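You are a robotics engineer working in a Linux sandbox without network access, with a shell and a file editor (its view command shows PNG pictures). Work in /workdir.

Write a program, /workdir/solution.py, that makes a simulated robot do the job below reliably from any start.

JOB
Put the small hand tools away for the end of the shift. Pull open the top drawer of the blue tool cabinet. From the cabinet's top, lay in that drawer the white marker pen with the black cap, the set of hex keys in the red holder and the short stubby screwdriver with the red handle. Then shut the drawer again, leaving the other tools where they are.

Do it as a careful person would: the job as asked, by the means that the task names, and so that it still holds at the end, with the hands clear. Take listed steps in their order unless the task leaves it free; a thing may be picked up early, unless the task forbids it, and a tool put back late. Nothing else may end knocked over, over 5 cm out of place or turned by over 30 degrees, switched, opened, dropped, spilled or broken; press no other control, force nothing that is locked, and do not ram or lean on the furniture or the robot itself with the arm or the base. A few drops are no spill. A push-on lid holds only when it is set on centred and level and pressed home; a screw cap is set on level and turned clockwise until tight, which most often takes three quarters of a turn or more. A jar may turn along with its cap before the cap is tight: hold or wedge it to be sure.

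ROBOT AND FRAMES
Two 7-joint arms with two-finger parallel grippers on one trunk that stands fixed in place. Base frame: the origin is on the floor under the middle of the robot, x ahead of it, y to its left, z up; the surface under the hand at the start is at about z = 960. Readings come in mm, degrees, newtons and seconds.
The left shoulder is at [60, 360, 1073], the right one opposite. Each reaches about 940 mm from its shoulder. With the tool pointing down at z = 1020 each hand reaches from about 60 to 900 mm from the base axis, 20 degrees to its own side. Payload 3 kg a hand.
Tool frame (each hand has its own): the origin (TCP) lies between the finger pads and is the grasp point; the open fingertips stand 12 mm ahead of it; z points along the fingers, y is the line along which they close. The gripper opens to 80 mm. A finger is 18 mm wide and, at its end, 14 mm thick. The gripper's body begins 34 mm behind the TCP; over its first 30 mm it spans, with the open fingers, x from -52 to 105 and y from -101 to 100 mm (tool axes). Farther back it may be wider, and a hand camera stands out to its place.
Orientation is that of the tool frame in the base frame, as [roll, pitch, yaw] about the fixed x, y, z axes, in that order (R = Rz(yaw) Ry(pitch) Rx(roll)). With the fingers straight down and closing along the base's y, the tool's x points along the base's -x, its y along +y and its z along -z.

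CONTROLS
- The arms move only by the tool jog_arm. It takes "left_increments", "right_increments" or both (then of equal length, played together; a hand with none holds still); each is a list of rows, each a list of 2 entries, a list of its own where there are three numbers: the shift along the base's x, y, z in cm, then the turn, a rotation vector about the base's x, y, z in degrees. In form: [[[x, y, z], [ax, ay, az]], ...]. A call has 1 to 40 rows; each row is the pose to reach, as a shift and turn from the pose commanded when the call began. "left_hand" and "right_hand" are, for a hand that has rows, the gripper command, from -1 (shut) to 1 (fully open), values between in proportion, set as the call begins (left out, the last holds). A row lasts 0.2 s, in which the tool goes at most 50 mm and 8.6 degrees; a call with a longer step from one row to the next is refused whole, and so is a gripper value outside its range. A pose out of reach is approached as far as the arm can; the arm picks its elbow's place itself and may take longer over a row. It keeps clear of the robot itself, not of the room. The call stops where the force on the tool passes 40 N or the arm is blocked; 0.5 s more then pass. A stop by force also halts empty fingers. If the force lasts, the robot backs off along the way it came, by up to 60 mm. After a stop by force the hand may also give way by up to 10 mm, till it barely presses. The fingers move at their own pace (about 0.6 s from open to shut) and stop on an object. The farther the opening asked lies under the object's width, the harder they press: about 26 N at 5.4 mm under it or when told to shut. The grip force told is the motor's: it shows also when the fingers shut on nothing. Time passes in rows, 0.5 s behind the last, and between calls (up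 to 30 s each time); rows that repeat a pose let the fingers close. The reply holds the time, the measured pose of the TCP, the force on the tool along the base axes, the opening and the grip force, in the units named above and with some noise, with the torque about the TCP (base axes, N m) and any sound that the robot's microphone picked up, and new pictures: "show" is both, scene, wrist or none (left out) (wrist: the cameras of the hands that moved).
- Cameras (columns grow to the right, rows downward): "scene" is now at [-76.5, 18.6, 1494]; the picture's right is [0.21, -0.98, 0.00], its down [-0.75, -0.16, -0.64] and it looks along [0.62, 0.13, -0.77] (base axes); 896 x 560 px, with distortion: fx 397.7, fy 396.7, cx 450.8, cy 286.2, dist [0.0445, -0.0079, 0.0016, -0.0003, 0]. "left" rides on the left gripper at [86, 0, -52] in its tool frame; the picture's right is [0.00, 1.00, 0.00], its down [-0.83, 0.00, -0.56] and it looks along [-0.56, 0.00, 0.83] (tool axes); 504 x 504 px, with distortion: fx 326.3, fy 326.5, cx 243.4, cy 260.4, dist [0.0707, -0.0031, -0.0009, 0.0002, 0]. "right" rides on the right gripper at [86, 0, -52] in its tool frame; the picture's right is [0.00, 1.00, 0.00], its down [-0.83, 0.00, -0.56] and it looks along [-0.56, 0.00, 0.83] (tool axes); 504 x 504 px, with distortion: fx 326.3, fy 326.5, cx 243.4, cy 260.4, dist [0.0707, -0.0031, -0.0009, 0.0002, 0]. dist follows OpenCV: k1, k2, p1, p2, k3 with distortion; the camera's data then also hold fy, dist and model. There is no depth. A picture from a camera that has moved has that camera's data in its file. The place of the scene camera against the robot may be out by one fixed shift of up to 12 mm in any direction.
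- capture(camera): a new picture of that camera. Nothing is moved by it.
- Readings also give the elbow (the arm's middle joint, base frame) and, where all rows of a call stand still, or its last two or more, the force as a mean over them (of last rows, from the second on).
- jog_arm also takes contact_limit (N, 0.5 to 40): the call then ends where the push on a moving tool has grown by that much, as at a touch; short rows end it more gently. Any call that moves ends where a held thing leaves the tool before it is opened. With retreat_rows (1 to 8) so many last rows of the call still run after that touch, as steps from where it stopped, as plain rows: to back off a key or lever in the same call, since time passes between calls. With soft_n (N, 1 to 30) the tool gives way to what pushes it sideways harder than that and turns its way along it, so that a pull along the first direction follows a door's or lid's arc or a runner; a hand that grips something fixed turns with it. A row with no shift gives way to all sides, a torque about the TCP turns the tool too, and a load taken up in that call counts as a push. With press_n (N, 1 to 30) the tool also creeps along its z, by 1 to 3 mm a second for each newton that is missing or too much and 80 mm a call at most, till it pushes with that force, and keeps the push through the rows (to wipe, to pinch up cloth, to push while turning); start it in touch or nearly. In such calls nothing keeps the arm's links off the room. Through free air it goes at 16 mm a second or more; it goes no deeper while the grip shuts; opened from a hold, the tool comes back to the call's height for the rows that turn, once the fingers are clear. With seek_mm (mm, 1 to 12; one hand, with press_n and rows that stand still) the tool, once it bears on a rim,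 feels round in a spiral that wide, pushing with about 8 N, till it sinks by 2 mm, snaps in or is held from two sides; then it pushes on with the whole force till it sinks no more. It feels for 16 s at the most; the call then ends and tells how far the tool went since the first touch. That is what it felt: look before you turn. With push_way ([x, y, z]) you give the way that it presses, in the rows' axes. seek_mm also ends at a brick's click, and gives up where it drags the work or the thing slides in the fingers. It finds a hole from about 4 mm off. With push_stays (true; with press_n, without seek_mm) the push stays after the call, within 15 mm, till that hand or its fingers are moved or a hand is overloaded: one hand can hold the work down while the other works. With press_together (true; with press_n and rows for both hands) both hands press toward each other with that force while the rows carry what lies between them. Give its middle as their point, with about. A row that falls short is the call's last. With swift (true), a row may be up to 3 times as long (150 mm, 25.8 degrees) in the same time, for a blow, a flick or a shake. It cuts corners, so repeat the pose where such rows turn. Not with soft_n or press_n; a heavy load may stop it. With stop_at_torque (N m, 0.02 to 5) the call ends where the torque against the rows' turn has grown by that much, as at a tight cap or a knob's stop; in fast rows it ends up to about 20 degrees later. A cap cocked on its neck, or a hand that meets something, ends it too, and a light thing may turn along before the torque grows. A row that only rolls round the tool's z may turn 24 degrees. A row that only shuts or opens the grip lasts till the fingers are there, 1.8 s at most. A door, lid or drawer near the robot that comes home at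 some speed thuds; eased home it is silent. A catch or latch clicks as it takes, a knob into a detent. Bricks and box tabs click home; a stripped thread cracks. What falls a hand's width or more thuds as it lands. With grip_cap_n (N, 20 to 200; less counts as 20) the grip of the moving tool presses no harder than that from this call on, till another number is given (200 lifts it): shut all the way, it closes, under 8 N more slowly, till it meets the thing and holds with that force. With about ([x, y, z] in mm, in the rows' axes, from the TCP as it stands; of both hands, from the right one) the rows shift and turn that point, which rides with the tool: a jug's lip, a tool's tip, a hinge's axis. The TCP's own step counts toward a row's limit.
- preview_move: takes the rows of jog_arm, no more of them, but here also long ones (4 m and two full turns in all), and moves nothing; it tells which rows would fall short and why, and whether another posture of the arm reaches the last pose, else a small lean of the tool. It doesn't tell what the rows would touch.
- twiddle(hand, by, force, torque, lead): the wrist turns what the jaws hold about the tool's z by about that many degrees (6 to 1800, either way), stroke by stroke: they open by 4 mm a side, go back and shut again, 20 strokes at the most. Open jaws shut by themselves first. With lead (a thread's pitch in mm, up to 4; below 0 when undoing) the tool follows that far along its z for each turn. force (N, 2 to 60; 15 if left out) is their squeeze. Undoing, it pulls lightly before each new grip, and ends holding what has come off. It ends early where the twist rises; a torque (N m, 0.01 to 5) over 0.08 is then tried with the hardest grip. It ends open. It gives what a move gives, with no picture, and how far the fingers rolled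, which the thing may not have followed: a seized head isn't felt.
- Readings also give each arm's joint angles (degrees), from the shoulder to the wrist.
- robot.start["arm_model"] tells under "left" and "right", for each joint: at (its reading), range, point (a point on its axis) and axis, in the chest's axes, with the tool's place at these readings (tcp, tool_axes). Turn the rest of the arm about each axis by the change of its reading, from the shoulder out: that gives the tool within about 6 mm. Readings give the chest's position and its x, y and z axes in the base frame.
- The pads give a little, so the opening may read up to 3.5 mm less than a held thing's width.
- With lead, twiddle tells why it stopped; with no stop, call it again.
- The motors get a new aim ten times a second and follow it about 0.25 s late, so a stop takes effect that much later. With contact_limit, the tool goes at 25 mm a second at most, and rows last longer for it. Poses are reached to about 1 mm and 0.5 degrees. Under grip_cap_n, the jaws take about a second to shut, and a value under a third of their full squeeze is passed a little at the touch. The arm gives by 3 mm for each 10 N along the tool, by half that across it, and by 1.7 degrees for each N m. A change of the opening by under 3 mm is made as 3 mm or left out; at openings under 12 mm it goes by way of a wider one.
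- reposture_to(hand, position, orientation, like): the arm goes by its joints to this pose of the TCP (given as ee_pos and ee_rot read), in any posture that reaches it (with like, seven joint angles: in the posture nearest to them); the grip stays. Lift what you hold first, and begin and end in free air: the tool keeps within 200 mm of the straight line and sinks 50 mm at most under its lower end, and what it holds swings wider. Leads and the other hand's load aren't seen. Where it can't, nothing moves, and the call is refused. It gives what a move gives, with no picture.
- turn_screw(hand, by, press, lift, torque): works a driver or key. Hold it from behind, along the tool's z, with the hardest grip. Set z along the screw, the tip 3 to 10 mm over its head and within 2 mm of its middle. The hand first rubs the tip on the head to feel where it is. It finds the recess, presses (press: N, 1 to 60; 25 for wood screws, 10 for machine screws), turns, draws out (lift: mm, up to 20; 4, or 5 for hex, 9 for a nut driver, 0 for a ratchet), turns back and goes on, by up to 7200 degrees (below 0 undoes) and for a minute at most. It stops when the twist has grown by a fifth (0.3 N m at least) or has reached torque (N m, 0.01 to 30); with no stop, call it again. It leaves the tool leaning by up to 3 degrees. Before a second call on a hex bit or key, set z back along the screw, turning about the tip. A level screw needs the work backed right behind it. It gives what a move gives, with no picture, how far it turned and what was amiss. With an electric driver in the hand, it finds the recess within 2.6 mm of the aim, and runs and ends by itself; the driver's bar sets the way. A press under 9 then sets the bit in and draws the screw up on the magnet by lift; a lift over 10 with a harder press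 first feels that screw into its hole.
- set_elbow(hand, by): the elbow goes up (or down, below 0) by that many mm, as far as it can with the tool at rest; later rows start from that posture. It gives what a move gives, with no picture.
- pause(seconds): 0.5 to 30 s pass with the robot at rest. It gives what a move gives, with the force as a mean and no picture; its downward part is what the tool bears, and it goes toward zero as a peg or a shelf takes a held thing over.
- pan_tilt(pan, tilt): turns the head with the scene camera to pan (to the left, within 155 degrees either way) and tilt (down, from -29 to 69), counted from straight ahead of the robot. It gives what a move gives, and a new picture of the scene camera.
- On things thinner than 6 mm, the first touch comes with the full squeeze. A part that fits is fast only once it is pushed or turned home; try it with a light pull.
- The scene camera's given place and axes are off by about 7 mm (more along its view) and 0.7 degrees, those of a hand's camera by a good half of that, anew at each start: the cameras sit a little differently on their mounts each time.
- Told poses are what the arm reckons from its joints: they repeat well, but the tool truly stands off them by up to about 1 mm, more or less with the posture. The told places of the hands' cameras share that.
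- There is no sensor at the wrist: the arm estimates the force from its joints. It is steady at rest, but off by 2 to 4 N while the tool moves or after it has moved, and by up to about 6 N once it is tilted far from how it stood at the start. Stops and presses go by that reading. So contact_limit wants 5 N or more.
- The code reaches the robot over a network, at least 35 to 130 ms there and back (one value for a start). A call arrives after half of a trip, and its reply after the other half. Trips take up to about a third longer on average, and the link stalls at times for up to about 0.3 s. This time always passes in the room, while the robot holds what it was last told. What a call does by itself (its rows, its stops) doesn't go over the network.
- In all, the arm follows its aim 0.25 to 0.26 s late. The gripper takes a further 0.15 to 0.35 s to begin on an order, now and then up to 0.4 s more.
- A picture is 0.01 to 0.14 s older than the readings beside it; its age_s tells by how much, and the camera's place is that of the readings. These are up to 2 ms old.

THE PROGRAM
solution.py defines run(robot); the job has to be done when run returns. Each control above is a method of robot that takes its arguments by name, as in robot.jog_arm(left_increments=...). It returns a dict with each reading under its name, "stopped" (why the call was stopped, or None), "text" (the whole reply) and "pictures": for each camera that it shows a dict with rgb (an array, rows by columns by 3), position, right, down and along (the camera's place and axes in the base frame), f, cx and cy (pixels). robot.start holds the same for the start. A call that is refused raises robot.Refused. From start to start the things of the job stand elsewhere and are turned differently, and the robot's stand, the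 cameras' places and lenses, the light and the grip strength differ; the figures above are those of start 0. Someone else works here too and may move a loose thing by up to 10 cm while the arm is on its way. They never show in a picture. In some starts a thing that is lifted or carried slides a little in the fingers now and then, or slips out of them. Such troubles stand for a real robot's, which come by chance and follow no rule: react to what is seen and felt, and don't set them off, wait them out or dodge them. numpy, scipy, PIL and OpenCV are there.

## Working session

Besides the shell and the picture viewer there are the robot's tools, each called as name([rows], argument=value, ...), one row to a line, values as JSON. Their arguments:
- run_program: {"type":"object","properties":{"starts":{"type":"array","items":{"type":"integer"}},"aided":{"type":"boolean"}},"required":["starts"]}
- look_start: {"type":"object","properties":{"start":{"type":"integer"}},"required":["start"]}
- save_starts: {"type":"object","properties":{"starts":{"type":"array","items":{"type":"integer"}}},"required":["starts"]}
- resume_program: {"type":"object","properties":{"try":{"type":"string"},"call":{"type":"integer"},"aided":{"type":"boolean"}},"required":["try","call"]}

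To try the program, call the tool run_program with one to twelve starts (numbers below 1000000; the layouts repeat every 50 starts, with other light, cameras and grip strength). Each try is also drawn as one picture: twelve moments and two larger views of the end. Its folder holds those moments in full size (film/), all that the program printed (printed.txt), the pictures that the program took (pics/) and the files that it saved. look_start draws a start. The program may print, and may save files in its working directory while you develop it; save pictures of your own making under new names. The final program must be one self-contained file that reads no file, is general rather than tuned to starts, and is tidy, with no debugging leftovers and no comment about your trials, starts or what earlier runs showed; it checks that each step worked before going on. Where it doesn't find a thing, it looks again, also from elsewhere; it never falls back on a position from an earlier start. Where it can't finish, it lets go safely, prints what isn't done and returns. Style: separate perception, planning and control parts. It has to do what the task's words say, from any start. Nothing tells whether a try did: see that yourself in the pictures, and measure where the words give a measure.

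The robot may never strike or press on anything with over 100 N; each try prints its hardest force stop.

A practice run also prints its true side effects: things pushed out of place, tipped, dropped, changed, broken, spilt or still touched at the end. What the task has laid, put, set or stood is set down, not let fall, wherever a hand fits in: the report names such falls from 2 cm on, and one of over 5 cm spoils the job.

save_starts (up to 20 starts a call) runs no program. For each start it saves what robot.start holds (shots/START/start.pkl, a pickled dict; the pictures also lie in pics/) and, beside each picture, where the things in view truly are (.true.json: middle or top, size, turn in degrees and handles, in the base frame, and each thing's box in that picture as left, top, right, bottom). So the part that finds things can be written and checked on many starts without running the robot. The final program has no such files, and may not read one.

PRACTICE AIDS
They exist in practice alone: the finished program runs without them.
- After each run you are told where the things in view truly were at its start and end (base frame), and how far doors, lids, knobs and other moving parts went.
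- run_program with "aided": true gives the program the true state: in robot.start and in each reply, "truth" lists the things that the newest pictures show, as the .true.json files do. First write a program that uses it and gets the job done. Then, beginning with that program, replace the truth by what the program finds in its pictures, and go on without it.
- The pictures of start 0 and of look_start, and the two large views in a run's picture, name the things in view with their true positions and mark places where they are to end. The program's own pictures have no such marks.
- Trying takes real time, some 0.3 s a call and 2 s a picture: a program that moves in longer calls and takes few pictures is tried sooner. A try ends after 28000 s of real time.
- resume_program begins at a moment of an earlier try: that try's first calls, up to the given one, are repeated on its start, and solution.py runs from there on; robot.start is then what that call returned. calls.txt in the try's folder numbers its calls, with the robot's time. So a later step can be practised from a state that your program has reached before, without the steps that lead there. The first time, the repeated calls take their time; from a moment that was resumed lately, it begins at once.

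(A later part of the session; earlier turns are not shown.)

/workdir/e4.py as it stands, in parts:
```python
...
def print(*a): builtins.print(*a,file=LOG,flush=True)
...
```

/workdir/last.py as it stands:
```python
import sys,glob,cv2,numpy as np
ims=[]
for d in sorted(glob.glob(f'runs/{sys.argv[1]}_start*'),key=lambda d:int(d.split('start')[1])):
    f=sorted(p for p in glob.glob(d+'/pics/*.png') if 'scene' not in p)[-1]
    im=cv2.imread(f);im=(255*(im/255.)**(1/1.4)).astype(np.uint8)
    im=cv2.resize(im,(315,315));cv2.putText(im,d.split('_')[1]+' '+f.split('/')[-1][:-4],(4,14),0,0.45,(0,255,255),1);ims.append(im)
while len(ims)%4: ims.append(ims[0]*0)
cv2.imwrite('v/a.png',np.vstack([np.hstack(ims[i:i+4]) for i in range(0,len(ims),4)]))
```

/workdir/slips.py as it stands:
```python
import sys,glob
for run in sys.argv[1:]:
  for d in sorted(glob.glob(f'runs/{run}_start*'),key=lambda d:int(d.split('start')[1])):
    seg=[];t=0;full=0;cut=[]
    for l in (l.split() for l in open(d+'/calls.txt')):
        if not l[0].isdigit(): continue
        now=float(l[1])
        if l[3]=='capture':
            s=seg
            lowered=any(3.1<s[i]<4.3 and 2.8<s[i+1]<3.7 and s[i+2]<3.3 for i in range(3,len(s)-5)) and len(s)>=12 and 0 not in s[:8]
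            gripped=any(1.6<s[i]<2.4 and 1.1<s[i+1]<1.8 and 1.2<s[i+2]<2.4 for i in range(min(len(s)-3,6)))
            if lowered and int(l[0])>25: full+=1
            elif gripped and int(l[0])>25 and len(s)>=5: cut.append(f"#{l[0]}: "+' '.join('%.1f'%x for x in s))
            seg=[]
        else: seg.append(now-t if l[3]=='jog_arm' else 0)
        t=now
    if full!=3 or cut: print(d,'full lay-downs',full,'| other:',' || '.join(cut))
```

View /workdir/v/a.png

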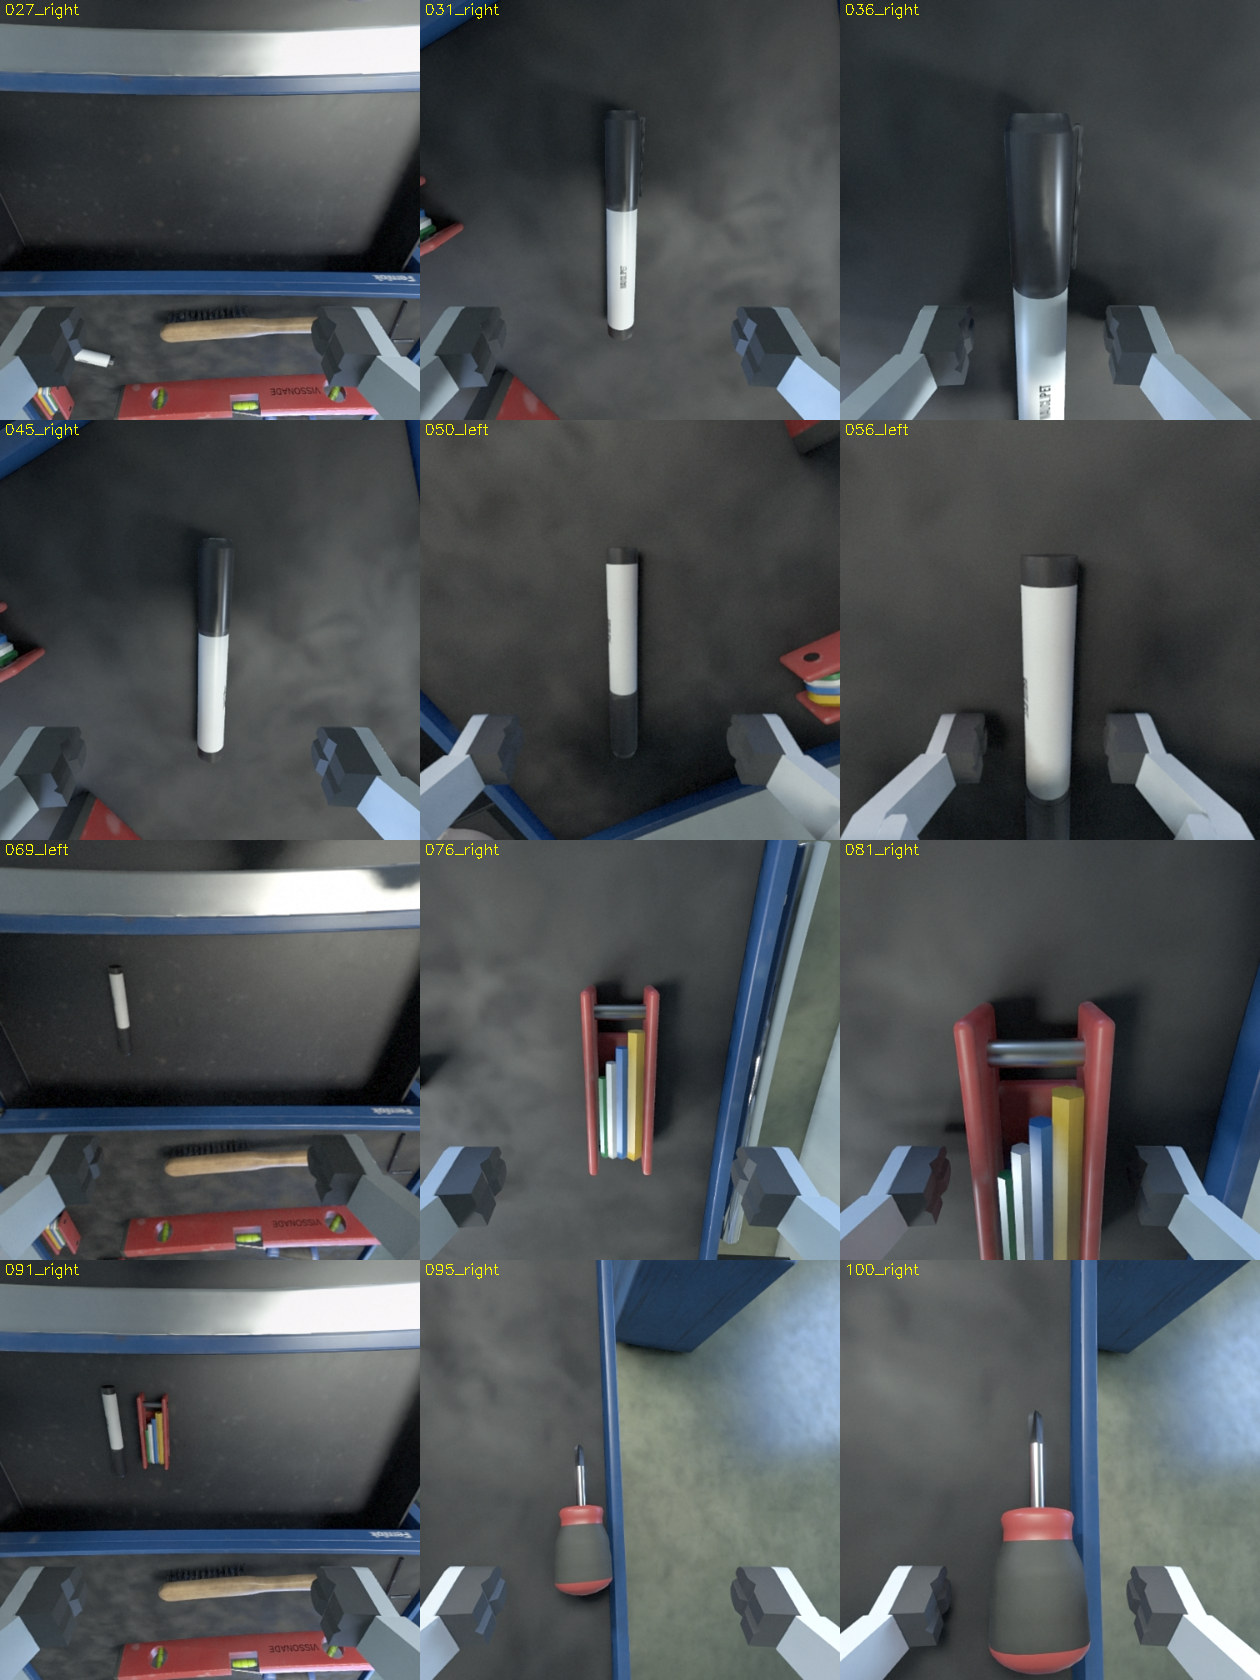

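run_program(starts=[41002,41553,42104,42655,43206,43757,44308,44859,45410,45961,46512,47064])

```text
start 41002: the program ran to its end; ended at 249 s after 101 calls; force stops 0; side effects: none; picture: runs/050_start41002/film.png
truly, at the start (base frame, mm): top tool cabinet drawer middle [571.0, 50.0, 872.0], slid to 0.0 (shut 0.0, open 375.0); marker pen middle [718.0, -182.0, 969.0], turned -72.0 degrees; hex key set middle [842.0, -230.0, 974.0], turned -132.0 degrees; stubby screwdriver middle [810.0, 3.0, 976.0], turned -119.0 degrees; wire brush middle [488.0, 126.0, 980.0], turned -83.0 degrees; spirit level middle [657.0, 149.0, 986.0], turned -83.0 degrees; hex key middle [509.0, 348.0, 962.0], turned 7.0 degrees; flat screwdriver middle [766.0, 193.0, 975.0], turned -95.0 degrees
truly, at the end (base frame, mm): top tool cabinet drawer middle [571.0, 50.0, 872.0], slid to -0.0 (shut 0.0, open 375.0); marker pen middle [576.0, 30.0, 861.0], turned 0.0 degrees; hex key set middle [609.0, 116.0, 866.0], turned -180.0 degrees; stubby screwdriver middle [584.0, 200.0, 869.0], turned -177.0 degrees; hex key middle [509.0, 348.0, 962.0], turned 7.0 degrees
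truly, parts that move: top tool cabinet drawer slides from 0 (shut) to 375 (open) mm: 0 at the start, 0 to 245.5 on the way, -0 at the end; second tool cabinet drawer slides from 0 (shut) to 375 (open) mm: 0 at the start, 0 to 0 on the way, 0 at the end; third tool cabinet drawer slides from 0 (shut) to 375 (open) mm: 0 at the start, 0 to 0 on the way, 0 at the end; fourth tool cabinet drawer slides from 0 (shut) to 375 (open) mm: 0 at the start, 0 to 0 on the way, 0 at the end
The three tools are in the shut drawer.

start 41553: the program ran to its end; ended at 224 s after 95 calls; force stops 0; side effects: none; picture: runs/050_start41553/film.png
truly, at the start (base frame, mm): top tool cabinet drawer middle [571.0, 50.0, 872.0], slid to 0.0 (shut 0.0, open 375.0); marker pen middle [525.0, -191.0, 969.0], turned -39.0 degrees; hex key set middle [670.0, -176.0, 974.0], turned 86.0 degrees; stubby screwdriver middle [853.0, -249.0, 976.0], turned -38.0 degrees; wire brush middle [488.0, 126.0, 980.0], turned -83.0 degrees; hex key middle [509.0, 348.0, 962.0], turned 7.0 degrees; spirit level middle [688.0, 118.0, 986.0], turned -83.0 degrees; flat screwdriver middle [797.0, 162.0, 975.0], turned -95.0 degrees; second tool cabinet drawer middle [571.0, 50.0, 779.0], slid to 0.0 (shut 0.0, open 375.0)
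truly, at the end (base frame, mm): top tool cabinet drawer middle [571.0, 50.0, 872.0], slid to -0.0 (shut 0.0, open 375.0); marker pen middle [579.0, 32.0, 862.0], turned 54.0 degrees; hex key set middle [592.0, -53.0, 866.0], turned 0.0 degrees; stubby screwdriver middle [489.0, 61.0, 869.0], turned -80.0 degrees; hex key middle [509.0, 348.0, 962.0], turned 7.0 degrees
truly, parts that move: top tool cabinet drawer slides from 0 (shut) to 375 (open) mm: 0 at the start, 0 to 249.4 on the way, -0 at the end; second tool cabinet drawer slides from 0 (shut) to 375 (open) mm: 0 at the start, 0 to 0 on the way, 0 at the end; third tool cabinet drawer slides from 0 (shut) to 375 (open) mm: 0 at the start, 0 to 0 on the way, 0 at the end; fourth tool cabinet drawer slides from 0 (shut) to 375 (open) mm: 0 at the start, 0 to 0 on the way, 0 at the end
The three tools are in the shut drawer.

start 42104: the program ran to its end; ended at 271 s after 115 calls; force stops 0; side effects: none; picture: runs/050_start42104/film.png
truly, at the start (base frame, mm): top tool cabinet drawer middle [571.0, 0.0, 872.0], slid to 0.0 (shut 0.0, open 375.0); marker pen middle [526.0, -135.0, 969.0], turned -121.0 degrees; hex key set middle [637.0, -194.0, 974.0], turned 136.0 degrees; stubby screwdriver middle [818.0, -229.0, 976.0], turned -52.0 degrees; spirit level middle [653.0, 99.0, 986.0], turned -83.0 degrees; wire brush middle [488.0, 76.0, 980.0], turned -83.0 degrees; hex key middle [509.0, 298.0, 962.0], turned 7.0 degrees; flat screwdriver middle [762.0, 143.0, 975.0], turned -95.0 degrees; second tool cabinet drawer middle [571.0, 0.0, 779.0], slid to 0.0 (shut 0.0, open 375.0)
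truly, at the end (base frame, mm): top tool cabinet drawer middle [571.0, 0.0, 872.0], slid to -0.0 (shut 0.0, open 375.0); marker pen middle [606.0, -74.0, 860.0], turned -166.0 degrees; hex key set middle [560.0, 18.0, 866.0], turned 180.0 degrees; stubby screwdriver middle [550.0, 131.0, 866.0], turned -173.0 degrees; hex key middle [509.0, 298.0, 962.0], turned 7.0 degrees
truly, parts that move: top tool cabinet drawer slides from 0 (shut) to 375 (open) mm: 0 at the start, 0 to 247.7 on the way, -0 at the end; second tool cabinet drawer slides from 0 (shut) to 375 (open) mm: 0 at the start, 0 to 0 on the way, 0 at the end; third tool cabinet drawer slides from 0 (shut) to 375 (open) mm: 0 at the start, 0 to 0 on the way, 0 at the end; fourth tool cabinet drawer slides from 0 (shut) to 375 (open) mm: 0 at the start, 0 to 0 on the way, 0 at the end
The three tools are in the shut drawer.

start 42655: the program ran to its end; ended at 315 s after 131 calls; force stops 0; side effects: none; picture: runs/050_start42655/film.png
truly, at the start (base frame, mm): top tool cabinet drawer middle [521.0, 50.0, 872.0], slid to 0.0 (shut 0.0, open 375.0); marker pen middle [512.0, -192.0, 969.0], turned 66.0 degrees; hex key set middle [732.0, -178.0, 974.0], turned 77.0 degrees; stubby screwdriver middle [652.0, -211.0, 976.0], turned -98.0 degrees; spirit level middle [579.0, 149.0, 986.0], turned -83.0 degrees; wire brush middle [438.0, 126.0, 980.0], turned -82.0 degrees; hex key middle [459.0, 348.0, 962.0], turned 7.0 degrees; flat screwdriver middle [689.0, 193.0, 975.0], turned -95.0 degrees
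truly, at the end (base frame, mm): top tool cabinet drawer middle [521.0, 50.0, 872.0], slid to -0.0 (shut 0.0, open 375.0); marker pen middle [492.0, 48.0, 861.0], turned -3.0 degrees; hex key set middle [499.0, 136.0, 866.0], turned 0.0 degrees; stubby screwdriver middle [478.0, -17.0, 869.0], turned 179.0 degrees; hex key middle [459.0, 348.0, 962.0], turned 7.0 degrees
truly, parts that move: top tool cabinet drawer slides from 0 (shut) to 375 (open) mm: 0 at the start, 0 to 198.1 on the way, -0 at the end; second tool cabinet drawer slides from 0 (shut) to 375 (open) mm: 0 at the start, 0 to 0 on the way, 0 at the end; third tool cabinet drawer slides from 0 (shut) to 375 (open) mm: 0 at the start, 0 to 0 on the way, 0 at the end; fourth tool cabinet drawer slides from 0 (shut) to 375 (open) mm: 0 at the start, 0 to 0 on the way, 0 at the end
The three tools are in the shut drawer.

start 43206: the program ran to its end; ended at 239 s after 97 calls; force stops 1, the hardest at 40 N; side effects: none; picture: runs/050_start43206/film.png
truly, at the start (base frame, mm): top tool cabinet drawer middle [571.0, 50.0, 872.0], slid to 0.0 (shut 0.0, open 375.0); marker pen middle [561.0, -143.0, 969.0], turned 44.0 degrees; hex key set middle [806.0, -220.0, 974.0], turned 132.0 degrees; stubby screwdriver middle [830.0, -81.0, 976.0], turned -155.0 degrees; wire brush middle [488.0, 126.0, 980.0], turned -83.0 degrees; spirit level middle [645.0, 149.0, 986.0], turned -83.0 degrees; hex key middle [509.0, 348.0, 962.0], turned 7.0 degrees; flat screwdriver middle [754.0, 193.0, 975.0], turned -95.0 degrees
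truly, at the end (base frame, mm): top tool cabinet drawer middle [571.0, 50.0, 872.0], slid to -0.0 (shut 0.0, open 375.0); marker pen middle [574.0, 48.0, 861.0], turned 0.0 degrees; hex key set middle [588.0, -52.0, 866.0], turned 0.0 degrees; stubby screwdriver middle [549.0, 151.0, 869.0], turned 2.0 degrees; hex key middle [509.0, 348.0, 962.0], turned 7.0 degrees
truly, parts that move: top tool cabinet drawer slides from 0 (shut) to 375 (open) mm: 0 at the start, 0 to 249.1 on the way, -0 at the end; second tool cabinet drawer slides from 0 (shut) to 375 (open) mm: 0 at the start, 0 to 0 on the way, 0 at the end; third tool cabinet drawer slides from 0 (shut) to 375 (open) mm: 0 at the start, 0 to 0 on the way, 0 at the end; fourth tool cabinet drawer slides from 0 (shut) to 375 (open) mm: 0 at the start, 0 to 0 on the way, 0 at the end
The three tools are in the shut drawer.

start 43757: the program ran to its end; ended at 328 s after 106 calls; force stops 0; side effects: none; picture: runs/050_start43757/film.png
truly, at the start (base frame, mm): top tool cabinet drawer middle [621.0, 50.0, 872.0], slid to 0.0 (shut 0.0, open 375.0); marker pen middle [758.0, -268.0, 969.0], turned -177.0 degrees; hex key set middle [870.0, -220.0, 974.0], turned 179.0 degrees; stubby screwdriver middle [757.0, -220.0, 976.0], turned -5.0 degrees; wire brush middle [538.0, 126.0, 980.0], turned -83.0 degrees; spirit level middle [738.0, 118.0, 986.0], turned -83.0 degrees; hex key middle [559.0, 348.0, 962.0], turned 7.0 degrees; flat screwdriver middle [847.0, 162.0, 975.0], turned -95.0 degrees
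truly, at the end (base frame, mm): top tool cabinet drawer middle [621.0, 50.0, 872.0], slid to -0.0 (shut 0.0, open 375.0); marker pen middle [630.0, 50.0, 861.0], turned 179.0 degrees; hex key set middle [608.0, -50.0, 866.0], turned 0.0 degrees; stubby screwdriver middle [608.0, 153.0, 869.0], turned 0.0 degrees; hex key middle [559.0, 348.0, 962.0], turned 7.0 degrees
truly, parts that move: top tool cabinet drawer slides from 0 (shut) to 375 (open) mm: 0 at the start, 0 to 248.8 on the way, -0 at the end; second tool cabinet drawer slides from 0 (shut) to 375 (open) mm: 0 at the start, 0 to 0 on the way, 0 at the end; third tool cabinet drawer slides from 0 (shut) to 375 (open) mm: 0 at the start, 0 to 0 on the way, 0 at the end; fourth tool cabinet drawer slides from 0 (shut) to 375 (open) mm: 0 at the start, 0 to 0 on the way, 0 at the end
The three tools are in the shut drawer.

start 44308: the program ran to its end; ended at 234 s after 98 calls; force stops 0; side effects: none; picture: runs/050_start44308/film.png
truly, at the start (base frame, mm): top tool cabinet drawer middle [521.0, 50.0, 872.0], slid to 0.0 (shut 0.0, open 375.0); marker pen middle [484.0, -132.0, 969.0], turned 45.0 degrees; hex key set middle [605.0, -155.0, 974.0], turned 111.0 degrees; stubby screwdriver middle [738.0, 9.0, 976.0], turned -80.0 degrees; spirit level middle [605.0, 149.0, 986.0], turned -83.0 degrees; flat screwdriver middle [714.0, 193.0, 975.0], turned -95.0 degrees; wire brush middle [438.0, 126.0, 980.0], turned -82.0 degrees; hex key middle [459.0, 348.0, 962.0], turned 7.0 degrees
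truly, at the end (base frame, mm): top tool cabinet drawer middle [521.0, 50.0, 872.0], slid to -0.0 (shut 0.0, open 375.0); marker pen middle [500.0, 49.0, 861.0], turned -1.0 degrees; hex key set middle [494.0, 135.0, 866.0], turned 180.0 degrees; stubby screwdriver middle [506.0, -47.0, 869.0], turned -2.0 degrees; hex key middle [459.0, 348.0, 962.0], turned 7.0 degrees
truly, parts that move: top tool cabinet drawer slides from 0 (shut) to 375 (open) mm: 0 at the start, 0 to 199.8 on the way, -0 at the end; second tool cabinet drawer slides from 0 (shut) to 375 (open) mm: 0 at the start, 0 to 0 on the way, 0 at the end; third tool cabinet drawer slides from 0 (shut) to 375 (open) mm: 0 at the start, 0 to 0 on the way, 0 at the end; fourth tool cabinet drawer slides from 0 (shut) to 375 (open) mm: 0 at the start, 0 to 0 on the way, 0 at the end
The three tools are in the shut drawer.

start 44859: the program ran to its end; ended at 251 s after 102 calls; force stops 0; side effects: none; picture: runs/050_start44859/film.png
truly, at the start (base frame, mm): top tool cabinet drawer middle [571.0, 100.0, 872.0], slid to 0.0 (shut 0.0, open 375.0); marker pen middle [526.0, -78.0, 969.0], turned -96.0 degrees; hex key set middle [763.0, 84.0, 974.0], turned 161.0 degrees; stubby screwdriver middle [830.0, -136.0, 976.0], turned -128.0 degrees; hex key middle [509.0, 398.0, 962.0], turned 7.0 degrees; wire brush middle [488.0, 176.0, 980.0], turned -82.0 degrees; spirit level middle [642.0, 199.0, 986.0], turned -83.0 degrees; flat screwdriver middle [751.0, 243.0, 975.0], turned -95.0 degrees
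truly, at the end (base frame, mm): top tool cabinet drawer middle [571.0, 100.0, 872.0], slid to -0.0 (shut 0.0, open 375.0); marker pen middle [575.0, 103.0, 861.0], turned 180.0 degrees; hex key set middle [557.0, 0.0, 866.0], turned 0.0 degrees; stubby screwdriver middle [588.0, 205.0, 869.0], turned 180.0 degrees; hex key middle [509.0, 398.0, 962.0], turned 7.0 degrees
truly, parts that move: top tool cabinet drawer slides from 0 (shut) to 375 (open) mm: 0 at the start, 0 to 245.6 on the way, -0 at the end; second tool cabinet drawer slides from 0 (shut) to 375 (open) mm: 0 at the start, 0 to 0 on the way, 0 at the end; third tool cabinet drawer slides from 0 (shut) to 375 (open) mm: 0 at the start, 0 to 0 on the way, 0 at the end; fourth tool cabinet drawer slides from 0 (shut) to 375 (open) mm: 0 at the start, 0 to 0 on the way, 0 at the end
The three tools are in the shut drawer.

start 45410: the program ran to its end; ended at 273 s after 115 calls; force stops 0; side effects: none; picture: runs/050_start45410/film.png
truly, at the start (base frame, mm): top tool cabinet drawer middle [571.0, 50.0, 872.0], slid to 0.0 (shut 0.0, open 375.0); marker pen middle [585.0, -215.0, 969.0], turned 27.0 degrees; hex key set middle [844.0, -26.0, 974.0], turned 119.0 degrees; stubby screwdriver middle [805.0, -158.0, 976.0], turned -105.0 degrees; spirit level middle [639.0, 149.0, 986.0], turned -83.0 degrees; flat screwdriver middle [749.0, 193.0, 975.0], turned -95.0 degrees; hex key middle [509.0, 348.0, 962.0], turned 7.0 degrees; wire brush middle [488.0, 126.0, 980.0], turned -83.0 degrees
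truly, at the end (base frame, mm): top tool cabinet drawer middle [571.0, 50.0, 872.0], slid to -0.0 (shut 0.0, open 375.0); marker pen middle [578.0, 49.0, 861.0], turned 0.0 degrees; hex key set middle [618.0, -36.0, 866.0], turned -180.0 degrees; stubby screwdriver middle [555.0, 151.0, 869.0], turned -7.0 degrees; hex key middle [509.0, 348.0, 962.0], turned 7.0 degrees
truly, parts that move: top tool cabinet drawer slides from 0 (shut) to 375 (open) mm: 0 at the start, 0 to 246.4 on the way, -0 at the end; second tool cabinet drawer slides from 0 (shut) to 375 (open) mm: 0 at the start, 0 to 0 on the way, 0 at the end; third tool cabinet drawer slides from 0 (shut) to 375 (open) mm: 0 at the start, 0 to 0 on the way, 0 at the end; fourth tool cabinet drawer slides from 0 (shut) to 375 (open) mm: 0 at the start, 0 to 0 on the way, 0 at the end
The three tools are in the shut drawer.

start 45961: the program ran to its end; ended at 246 s after 106 calls; force stops 0; side effects: none; picture: runs/050_start45961/film.png
truly, at the start (base frame, mm): top tool cabinet drawer middle [521.0, 50.0, 872.0], slid to 0.0 (shut 0.0, open 375.0); marker pen middle [475.0, -177.0, 969.0], turned 34.0 degrees; hex key set middle [691.0, -154.0, 974.0], turned -166.0 degrees; stubby screwdriver middle [697.0, -6.0, 976.0], turned 51.0 degrees; spirit level middle [579.0, 149.0, 986.0], turned -83.0 degrees; flat screwdriver middle [689.0, 193.0, 975.0], turned -95.0 degrees; hex key middle [459.0, 348.0, 962.0], turned 7.0 degrees; wire brush middle [438.0, 126.0, 980.0], turned -83.0 degrees
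truly, at the end (base frame, mm): top tool cabinet drawer middle [521.0, 50.0, 872.0], slid to -0.0 (shut 0.0, open 375.0); marker pen middle [503.0, 50.0, 861.0], turned 0.0 degrees; hex key set middle [498.0, 135.0, 866.0], turned 180.0 degrees; stubby screwdriver middle [494.0, -35.0, 869.0], turned 0.0 degrees; hex key middle [459.0, 348.0, 962.0], turned 7.0 degrees
truly, parts that move: top tool cabinet drawer slides from 0 (shut) to 375 (open) mm: 0 at the start, 0 to 200.4 on the way, -0 at the end; second tool cabinet drawer slides from 0 (shut) to 375 (open) mm: 0 at the start, 0 to 0 on the way, 0 at the end; third tool cabinet drawer slides from 0 (shut) to 375 (open) mm: 0 at the start, 0 to 0 on the way, 0 at the end; fourth tool cabinet drawer slides from 0 (shut) to 375 (open) mm: 0 at the start, 0 to 0 on the way, 0 at the end
The three tools are in the shut drawer.

start 46512: the program ran to its end; ended at 295 s after 123 calls; force stops 0; side effects: none; picture: runs/050_start46512/film.png
truly, at the start (base frame, mm): top tool cabinet drawer middle [521.0, 100.0, 872.0], slid to 0.0 (shut 0.0, open 375.0); marker pen middle [421.0, -93.0, 969.0], turned 92.0 degrees; hex key set middle [774.0, -144.0, 974.0], turned -21.0 degrees; stubby screwdriver middle [688.0, 65.0, 976.0], turned -105.0 degrees; spirit level middle [570.0, 199.0, 986.0], turned -83.0 degrees; hex key middle [459.0, 398.0, 962.0], turned 7.0 degrees; flat screwdriver middle [679.0, 243.0, 975.0], turned -95.0 degrees; wire brush middle [438.0, 176.0, 980.0], turned -83.0 degrees
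truly, at the end (base frame, mm): top tool cabinet drawer middle [521.0, 100.0, 872.0], slid to -0.0 (shut 0.0, open 375.0); marker pen middle [499.0, 102.0, 860.0], turned 0.0 degrees; hex key set middle [496.0, 18.0, 866.0], turned 179.0 degrees; stubby screwdriver middle [465.0, -67.0, 869.0], turned 180.0 degrees; hex key middle [459.0, 398.0, 962.0], turned 7.0 degrees
truly, parts that move: top tool cabinet drawer slides from 0 (shut) to 375 (open) mm: 0 at the start, 0 to 200.1 on the way, -0 at the end; second tool cabinet drawer slides from 0 (shut) to 375 (open) mm: 0 at the start, 0 to 0 on the way, 0 at the end; third tool cabinet drawer slides from 0 (shut) to 375 (open) mm: 0 at the start, 0 to 0 on the way, 0 at the end; fourth tool cabinet drawer slides from 0 (shut) to 375 (open) mm: 0 at the start, 0 to 0 on the way, 0 at the end
The three tools are in the shut drawer.

start 47064: the program ran to its end; ended at 262 s after 99 calls; force stops 0; side effects: none; picture: runs/050_start47064/film.png
truly, at the start (base frame, mm): top tool cabinet drawer middle [571.0, 50.0, 872.0], slid to 0.0 (shut 0.0, open 375.0); marker pen middle [545.0, -190.0, 969.0], turned 179.0 degrees; hex key set middle [750.0, -211.0, 974.0], turned -127.0 degrees; stubby screwdriver middle [848.0, -9.0, 976.0], turned -59.0 degrees; spirit level middle [655.0, 149.0, 986.0], turned -83.0 degrees; hex key middle [509.0, 348.0, 962.0], turned 7.0 degrees; wire brush middle [488.0, 126.0, 980.0], turned -83.0 degrees; flat screwdriver middle [764.0, 193.0, 975.0], turned -95.0 degrees
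truly, at the end (base frame, mm): top tool cabinet drawer middle [571.0, 50.0, 872.0], slid to -0.0 (shut 0.0, open 375.0); marker pen middle [571.0, 50.0, 861.0], turned 180.0 degrees; hex key set middle [591.0, -54.0, 866.0], turned -180.0 degrees; stubby screwdriver middle [630.0, -122.0, 869.0], turned 4.0 degrees; hex key middle [509.0, 348.0, 962.0], turned 7.0 degrees
truly, parts that move: top tool cabinet drawer slides from 0 (shut) to 375 (open) mm: 0 at the start, 0 to 247.7 on the way, -0 at the end; second tool cabinet drawer slides from 0 (shut) to 375 (open) mm: 0 at the start, 0 to 0 on the way, 0 at the end; third tool cabinet drawer slides from 0 (shut) to 375 (open) mm: 0 at the start, 0 to 0 on the way, 0 at the end; fourth tool cabinet drawer slides from 0 (shut) to 375 (open) mm: 0 at the start, 0 to 0 on the way, 0 at the end
The three tools are in the shut drawer.
```

```bash
cd /workdir && tail -16 runs/050_start43206/calls.txt; echo; tail -12 runs/050_start44308/calls.txt; grep -l -i "force" runs/*/log.txt 2>/dev/null | head -3; cat src/dev.py | head -70
```

```text
82 197.8 s jog_arm
83 199.9 s jog_arm
84 202.4 s reposture_to
85 202.4 s capture
86 204.8 s jog_arm
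87 206.5 s jog_arm
88 209.3 s jog_arm
89 214.2 s jog_arm
90 219.2 s jog_arm
91 221.7 s jog_arm
92 225.8 s jog_arm
93 228.2 s jog_arm
94 229.9 s jog_arm
95 231.9 s jog_arm
96 236.2 s jog_arm
97 238.7 s reposture_to

87 197.6 s jog_arm
88 199.9 s reposture_to
89 204.7 s jog_arm
90 206.4 s jog_arm
91 209.2 s jog_arm
92 214.1 s jog_arm
93 219.1 s jog_arm
94 223.7 s jog_arm
95 225.9 s jog_arm
96 227.7 s jog_arm
97 229.6 s jog_arm
98 234.0 s jog_arm
runs/009_start0/log.txt
runs/011_start0/log.txt
runs/015_start0/log.txt


# ---- development harness
import time as _time, pickle as _pickle, traceback as _tb
_LOG = open('log.txt', 'w')
_T = {}
_N = [0]
def log(*a): print(*a, file=_LOG, flush=True)
def _r(v, n=0): return np.round(np.asarray(v, float), n).tolist() if n else np.round(np.asarray(v, float)).astype(int).tolist()
_call = Body.call
def call(self, control, **a):
    try: r = _call(self, control, **a)
    except Exception as e:
        log('REFUSED', control, e); raise
    _N[0] += 1
    for t in r.get('truth', None) or []: _T[t['name']] = t
    R = self.readings
    side = a.get('hand') or ('left' if 'left_increments' in a else 'right')
    if control in ('jog_arm', 'reposture_to'):
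        extra = [l for l in r['text'].split('\n') if l and 'joints allow' not in l and not l.startswith(('left_', 'right_', 'clock', 'chest', 'head', 'truth'))]
        log(f"  #{_N[0]} t{R['clock']} {side[0]} n{len(a.get(side + '_increments', []))} {_r(R[side + '_ee_pos'], 1)} {_r(R[side + '_ee_rot'])} F{_r(R[side + '_force'])} w{R[side + '_grip_width']} q{_r(R[side + '_joint angles'])}",
            'cl%s' % a['contact_limit'] if 'contact_limit' in a else '', 'STOP ' + str(r['stopped']) if r['stopped'] else '', ' / '.join(extra)[:200] if not r['stopped'] else '')
    else: log(f"  #{_N[0]} {control}", a.get('camera', ''))
    return r
Body.call = call
_view = Arm.view
def view(self):
    v = _view(self); v.meta = dict(picture=self.body.readings['pictures'][self.side], n=_N[0], side=self.side, pose=self.pose, width=self.width, position=v.position.copy())
    return v
Arm.view = view
_REC = []
def _way(n, s): return SHAPES[n].index(s) if s is s.flat else 100 + PROPPED[n].index(s)
def _w(n, s): return '' if s is SHAPES[n][0] else ' W%d/%d/%d' % (SHAPES[n].index(s.flat), s.tilt, s.solid[:, 2].min())
def _seeing(kind):
    f0 = getattr(Scene, kind)
    def g(self, arg, **k):
        views, support = (arg, MAT_Z) if kind == 'survey' else ([arg.view], arg.support)
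        before = {n: (_way(n, t.shape), t.pose.copy(), t.support, t.match) for n, t in self.things.items()}
        t0 = _time.time(); f0(self, arg, **k); o = []
        for n in SHAPES:
            f = self.things.get(n)
            if f is None: o.append(n[:4] + ':-'); continue
            if f.support != support or f.seen < 0.05: continue
            if n in _T:
                e = f.pose - [*_T[n]['centre'][:2], _T[n]['yaw']]; e[2] = wrapped(e[2]); o.append(f"{n[:4]}{_w(n, f.shape)} e{_r(e)} m{f.match:.2f}" + (f" s{f.seen:.1f}" if f.seen < 0.95 else "") + (f" u{f.sureness:.1f}" if f.shape.tip and f.sureness < 2.1 else ""))
            else: o.append(f"{n[:4]} {_r(f.pose)} m{f.match:.2f}" + (f" s{f.seen:.1f}" if f.seen < 0.95 else "") + (f" u{f.sureness:.1f}" if f.shape.tip and f.sureness < 2.1 else ""))
        log('SEE%d' % len(_REC), kind, 'top' if support == MAT_Z else 'drawer %.0f' % self.opening, ' | '.join(o), '%.1fs' % (_time.time() - t0), 'cab', _r(self.cabinet, 1))
        _REC.append(dict(kind=kind, lost=k.get('lost'), views=[v.meta for v in views], cabinet=self.cabinet, opening=self.opening, support=support, before=before, truth=dict(_T)))
        _pickle.dump(_REC, open('rec.pkl', 'wb'))
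    setattr(Scene, kind, g)
_seeing('survey'); _seeing('update')
_lb = Job.lies_under_hand
def lies_under_hand(self, arm, t):
    got = []
    def view(): got.append(Arm.view(arm)); return got[0]
    arm.view = view; ok = _lb(self, arm, t); del arm.view
    v = got[0]; name = [n for n in SHAPES if t.shape.flat in SHAPES[n]][0]
    f = self.scene.drawer_finder(v) if t.in_drawer else self.scene.top_finder(v)
    b = f.refine(t.shape, t.pose, (1.2, 0.6))
    e = _r(t.pose[:2] - _T[name]['centre'][:2]) if name in _T else None
    log('BOT%d' % len(_REC), name[:4], ok, f"m{b.match:.2f} s{b.seen:.2f} d{_r(b.pose - t.pose)} e{e}")
    _REC.append(dict(kind='bottom', name=name, views=[v.meta], cabinet=self.scene.cabinet, opening=self.scene.opening, support=t.support, before={n: (_way(n, t.shape), t.pose.copy(), t.support, t.match) for n, t in self.scene.things.items()}, truth=dict(_T)))
    _pickle.dump(_REC, open('rec.pkl', 'wb'))
    return ok
Job.lies_under_hand = lies_under_hand
def _traced(cls, name, fmt=None):
    f = getattr(cls, name)
    def g(self, *a, **k):
        if fmt is None: log(name.upper(), *[x for x in a if isinstance(x, str)])
        r = f(self, *a, **k)
```

```bash
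cd /workdir && python slips.py 050; python last.py 050
```

```text
runs/050_start41553 full lay-downs 1 | other: #46: 2.1 1.4 2.1 1.8 3.8 2.4 2.2 1.6 2.1 || #84: 2.1 1.5 2.0 1.9 5.8 0.9 3.2 1.0 1.7 2.2
runs/050_start42104 full lay-downs 2 | other: #35: 1.8 1.3 2.2 1.8 3.4 1.7 2.1 || #71: 1.7 1.4 1.9 1.8 3.2 2.3 3.4
runs/050_start42655 full lay-downs 2 | other: #36: 1.8 1.4 2.0 1.7 4.7 1.6 1.6 1.9 || #51: 2.2 1.3 2.0 1.4 2.1 1.6 1.7 || #64: 1.8 1.4 2.0 1.7 3.6 2.9
runs/050_start45410 full lay-downs 3 | other: #82: 2.0 1.3 2.0 1.2 2.0 1.6 1.7
runs/050_start46512 full lay-downs 3 | other: #33: 1.8 2.0 1.6 1.6 2.0
```

View /workdir/v/a.png

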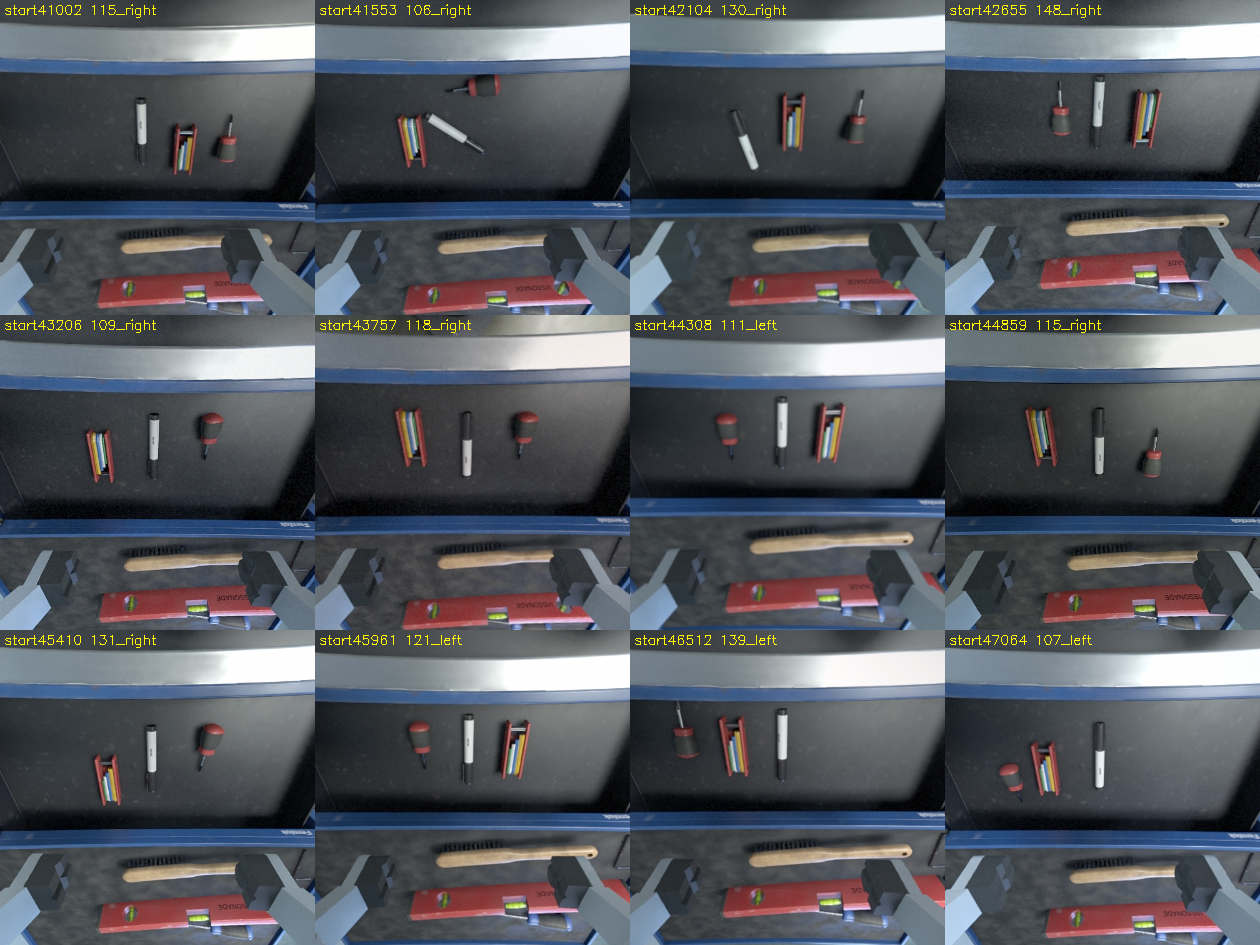

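```bash
cd /workdir && grep -A14 "^SHUT" runs/046_start29/log.txt | cut -c1-260; echo; for d in runs/04[5-8]_start*; do [ -f $d/log.txt ] && grep -A16 "^SHUT" $d/log.txt | grep -E "cl(12|22)" | sed -E 's/.* (F\[[^]]*\]).* (cl[0-9]+) ?(STOP.{0,30})?.*/\1 \2/' | tr '\n' ' '; echo $d; done | head -50
```

```text
SHUT_DRAWER
  #362 t1007.8 l n17 [420.4, 559.4, 1242.7] [-180, 0, 180] F[0, 1, -1] w80.0 q[48, -51, -48, 117, -36, 101, 6]   
  #363 t1010.8 l n0 [419.7, 559.8, 1243.3] [180, 0, 180] F[-1, -1, -1] w80.0 q[-29, -26, 0, 120, 0, 86, -29]   
STRAIGHTEN [-29, -26, 0, 120, 0, 86, -29]
  #364 t1016.3 r n21 [125.4, 21.0, 1046.8] [-180, 20, 180] F[-2, -1, 0] w0.0 q[14, -72, 66, 148, 46, 72, 45]   
  #365 t1018.1 r n6 [125.4, 20.6, 965.1] [-180, 20, -180] F[-2, -2, 2] w0.0 q[14, -66, 78, 153, 54, 60, 47]   
  #366 t1020.9 r n11 [125.6, 20.8, 925.5] [-180, 20, -180] F[-1, 0, 2] w0.0 q[12, -64, 85, 154, 59, 55, 47] cl10  
  #367 t1025.9 r n22 [229.9, 20.6, 925.3] [-180, 20, -180] F[-5, -1, 1] w0.0 q[-6, -60, 87, 152, 61, 47, 32] cl20  
  #368 t1030.9 r n22 [339.9, 20.6, 925.2] [180, 20, -180] F[-4, -1, 1] w0.0 q[-28, -54, 92, 144, 62, 42, 18] cl20  
  #369 t1033.3 r n9 [374.3, 20.7, 925.0] [180, 20, -180] F[-5, 1, 0] w0.0 q[-35, -54, 94, 141, 62, 41, 15] cl20  
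  #370 t1037.6 r n22 [393.4, 20.4, 925.1] [-180, 20, -180] F[-2, -1, 0] w0.0 q[-39, -53, 95, 139, 62, 40, 13] cl12 STOP stopped in row 19 (right hand): the force on the tool passed its limit at 40 N (the readings are from after the stop); the commanded pose is
  #371 t1040.0 r n19 [393.5, 20.6, 925.4] [-180, 20, -180] F[-7, -2, 1] w0.0 q[-39, -53, 95, 139, 62, 41, 13] cl22 STOP stopped in row 9 (right hand): the force on the tool changed by as much as was asked; the commanded pose now lies on the row's line, as far 
  #372 t1041.8 r n6 [354.4, 20.5, 925.4] [-180, 20, -180] F[-1, -1, 0] w0.0 q[-31, -54, 93, 143, 61, 41, 17]   stops so far: 1, the hardest at 40 N
  #373 t1043.8 r n7 [354.3, 20.7, 1047.0] [-180, 20, -180] F[-1, 1, 1] w0.0 q[-23, -57, 73, 139, 49, 57, 20]   stops so far: 1, the hardest at 40 N
PUT_BACK

runs/045_start0
runs/045_start18
runs/045_start2
runs/045_start29
F[-7, -1, 1] cl12 F[0, 0, 0] cl12 F[-4, -1, 1] cl22 runs/046_start11
F[-3, 0, 1] cl12 F[-5, 0, 1] cl22 runs/046_start18
F[-1, 1, 0] cl12 F[-4, 1, 1] cl22 runs/046_start2
F[-2, -1, 0] cl12 F[-7, -2, 1] cl22 runs/046_start29
F[0, -3, -1] cl12 F[-2, -3, 1] cl22 runs/047_start1
F[-1, 0, 2] cl12 F[-1, 1, 1] cl12 F[-19, 1, 3] cl22 runs/047_start15
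F[-1, 1, 2] cl12 F[-7, 1, 3] cl22 runs/047_start16
F[-1, -1, 0] cl12 F[-4, -2, 0] cl22 runs/047_start19
F[0, 0, -1] cl12 F[-2, 1, 1] cl22 runs/047_start8
F[-2, -2, 0] cl12 F[-4, -3, 0] cl22 runs/048_start12
F[-2, 2, 0] cl12 F[-4, 1, 0] cl22 runs/048_start13
F[-3, 0, 0] cl12 F[-6, 0, 0] cl22 runs/048_start18
F[0, -3, 1] cl12 F[-2, -3, 2] cl22 runs/048_start3
F[1, 0, -1] cl12 F[-2, -2, 0] cl22 runs/048_start5
F[-3, 2, 1] cl12 F[-4, 1, 1] cl22 runs/048_start7
```

```bash
cd /workdir && cmp solution.py v/final_c.py && cat > solution.py <<'EOF'
import numpy as np
STEPS = [1.2]*6 + [0.6]*6 + [2.0]*4
def creep(robot, step, limit, dist=30):
    n = int(dist / step); done = 0
    while done < n:
        k = min(22, n - done); done += k
        r = robot.jog_arm(right_increments=[[[step*(i+1)/10, 0, 0], [0, 0, 0]] for i in range(k)], contact_limit=limit)
        if r['stopped']: break
    print(step, limit, r['right_ee_pos'], r['right_force'], str(r['stopped'])[:110])
def run(robot):
    print(robot.start['right_ee_pos'], robot.start['right_force'])
    for step in STEPS:
        creep(robot, step, 12)
        back = 7 + 2*np.random.rand()
        robot.jog_arm(right_increments=[[[-back/20, 0, 0], [0, 0, 0]], [[-back/10, 0, 0], [0, 0, 0]], [[-back/10, 0, 0], [0, 0, 0]]])
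EOF
```

```text
(no output)
```

resume_program(try="050_start43206", call=91, aided=true)

```text
start 43206: the program ran to its end; ended at 293 s after 32 calls; force stops 0; side effects: none; picture: runs/051_start43206/film.png
truly, at the start (base frame, mm): top tool cabinet drawer middle [571.0, 50.0, 872.0], slid to 0.0 (shut 0.0, open 375.0); marker pen middle [561.0, -143.0, 969.0], turned 44.0 degrees; hex key set middle [806.0, -220.0, 974.0], turned 132.0 degrees; stubby screwdriver middle [830.0, -81.0, 976.0], turned -155.0 degrees; wire brush middle [488.0, 126.0, 980.0], turned -83.0 degrees; spirit level middle [645.0, 149.0, 986.0], turned -83.0 degrees; hex key middle [509.0, 348.0, 962.0], turned 7.0 degrees; flat screwdriver middle [754.0, 193.0, 975.0], turned -95.0 degrees
truly, at the end (base frame, mm): top tool cabinet drawer middle [571.0, 50.0, 872.0], slid to -0.0 (shut 0.0, open 375.0); marker pen middle [574.0, 48.0, 861.0], turned 0.0 degrees; hex key set middle [588.0, -52.0, 866.0], turned 0.0 degrees; stubby screwdriver middle [549.0, 151.0, 869.0], turned 2.0 degrees; wire brush middle [488.0, 126.0, 980.0], turned -83.0 degrees; second tool cabinet drawer middle [571.0, 50.0, 779.0], slid to 0.0 (shut 0.0, open 375.0); spirit level middle [645.0, 149.0, 986.0], turned -83.0 degrees; third tool cabinet drawer middle [571.0, 50.0, 685.0], slid to 0.0 (shut 0.0, open 375.0); hex key middle [509.0, 348.0, 962.0], turned 7.0 degrees; fourth tool cabinet drawer middle [571.0, 50.0, 592.0], slid to 0.0 (shut 0.0, open 375.0); flat screwdriver middle [754.0, 193.0, 975.0], turned -95.0 degrees
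truly, parts that move: top tool cabinet drawer slides from 0 (shut) to 375 (open) mm: 0 at the start, 0 to 249.1 on the way, -0 at the end; second tool cabinet drawer slides from 0 (shut) to 375 (open) mm: 0 at the start, 0 to 0 on the way, 0 at the end; third tool cabinet drawer slides from 0 (shut) to 375 (open) mm: 0 at the start, 0 to 0 on the way, 0 at the end; fourth tool cabinet drawer slides from 0 (shut) to 375 (open) mm: 0 at the start, 0 to 0 on the way, 0 at the end
9.7, 924.8] [-2.5, 0.8, -0.6] stopped in row 21 (right hand): the force on the tool changed by as much as was asked; the commanded pose now 
1.2 12 [393.6, 19.4, 925.2] [-2.8, -0.4, 0.5] stopped in row 10 (right hand): the force on the tool changed by as much as was asked; the commanded pose now 
1.2 12 [393.8, 19.1, 925.3] [-2.7, 0.3, -0.2] stopped in row 10 (right hand): the force on the tool changed by as much as was asked; the commanded pose now 
1.2 12 [393.7, 19.7, 924.6] [-3.0, -1.6, -0.6] stopped in row 11 (right hand): the force on the tool changed by as much as was asked; the commanded pose now 
1.2 12 [393.8, 19.6, 925.3] [-1.6, 1.2, -0.3] stopped in row 12 (right hand): the force on the tool changed by as much as was asked; the commanded pose now 
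1.2 12 [393.8, 19.2, 925.0] [-2.9, 1.2, 0.4] stopped in row 11 (right hand): the force on the tool changed by as much as was asked; the commanded pose now 
0.6 12 [393.6, 19.8, 925.0] [-2.4, -0.1, -0.6] stopped in row 20 (right hand): the force on the tool changed by as much as was asked; the commanded pose now 
0.6 12 [393.6, 19.7, 925.3] [-1.6, -0.1, 0.6] stopped in row 21 (right hand): the force on the tool changed by as much as was asked; the commanded pose now 
0.6 12 [393.6, 19.2, 925.0] [-2.4, 0.9, -0.7] stopped in row 17 (right hand): the force on the tool changed by as much as was asked; the commanded pose now 
0.6 12 [393.7, 19.9, 924.8] [-3.1, 0.3, -0.3] stopped in row 19 (right hand): the force on the tool changed by as much as was asked; the commanded pose now 
0.6 12 [393.6, 20.0, 925.0] [-2.4, -0.5, 0.1] stopped in row 19 (right hand): the force on the tool changed by as much as was asked; the commanded pose now 
0.6 12 [393.7, 19.4, 925.6] [-2.5, 0.3, -0.9] stopped in row 22 (right hand): the force on the tool changed by as much as was asked; the commanded pose now 
2.0 12 [393.6, 19.6, 925.4] [-2.7, -0.1, -0.4] stopped in row 7 (right hand): the force on the tool changed by as much as was asked; the commanded pose now l
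2.0 12 [393.6, 19.6, 924.7] [-3.4, -0.4, -0.3] stopped in row 7 (right hand): the force on the tool changed by as much as was asked; the commanded pose now l
2.0 12 [393.7, 19.0, 924.9] [-2.2, 0.5, -1.0] stopped in row 8 (right hand): the force on the tool changed by as much as was asked; the commanded pose now l
2.0 12 [393.7, 19.7, 924.7] [-1.6, -0.3, -0.4] stopped in row 7 (right hand): the force on the tool changed by as much as was asked; the commanded pose now l
```

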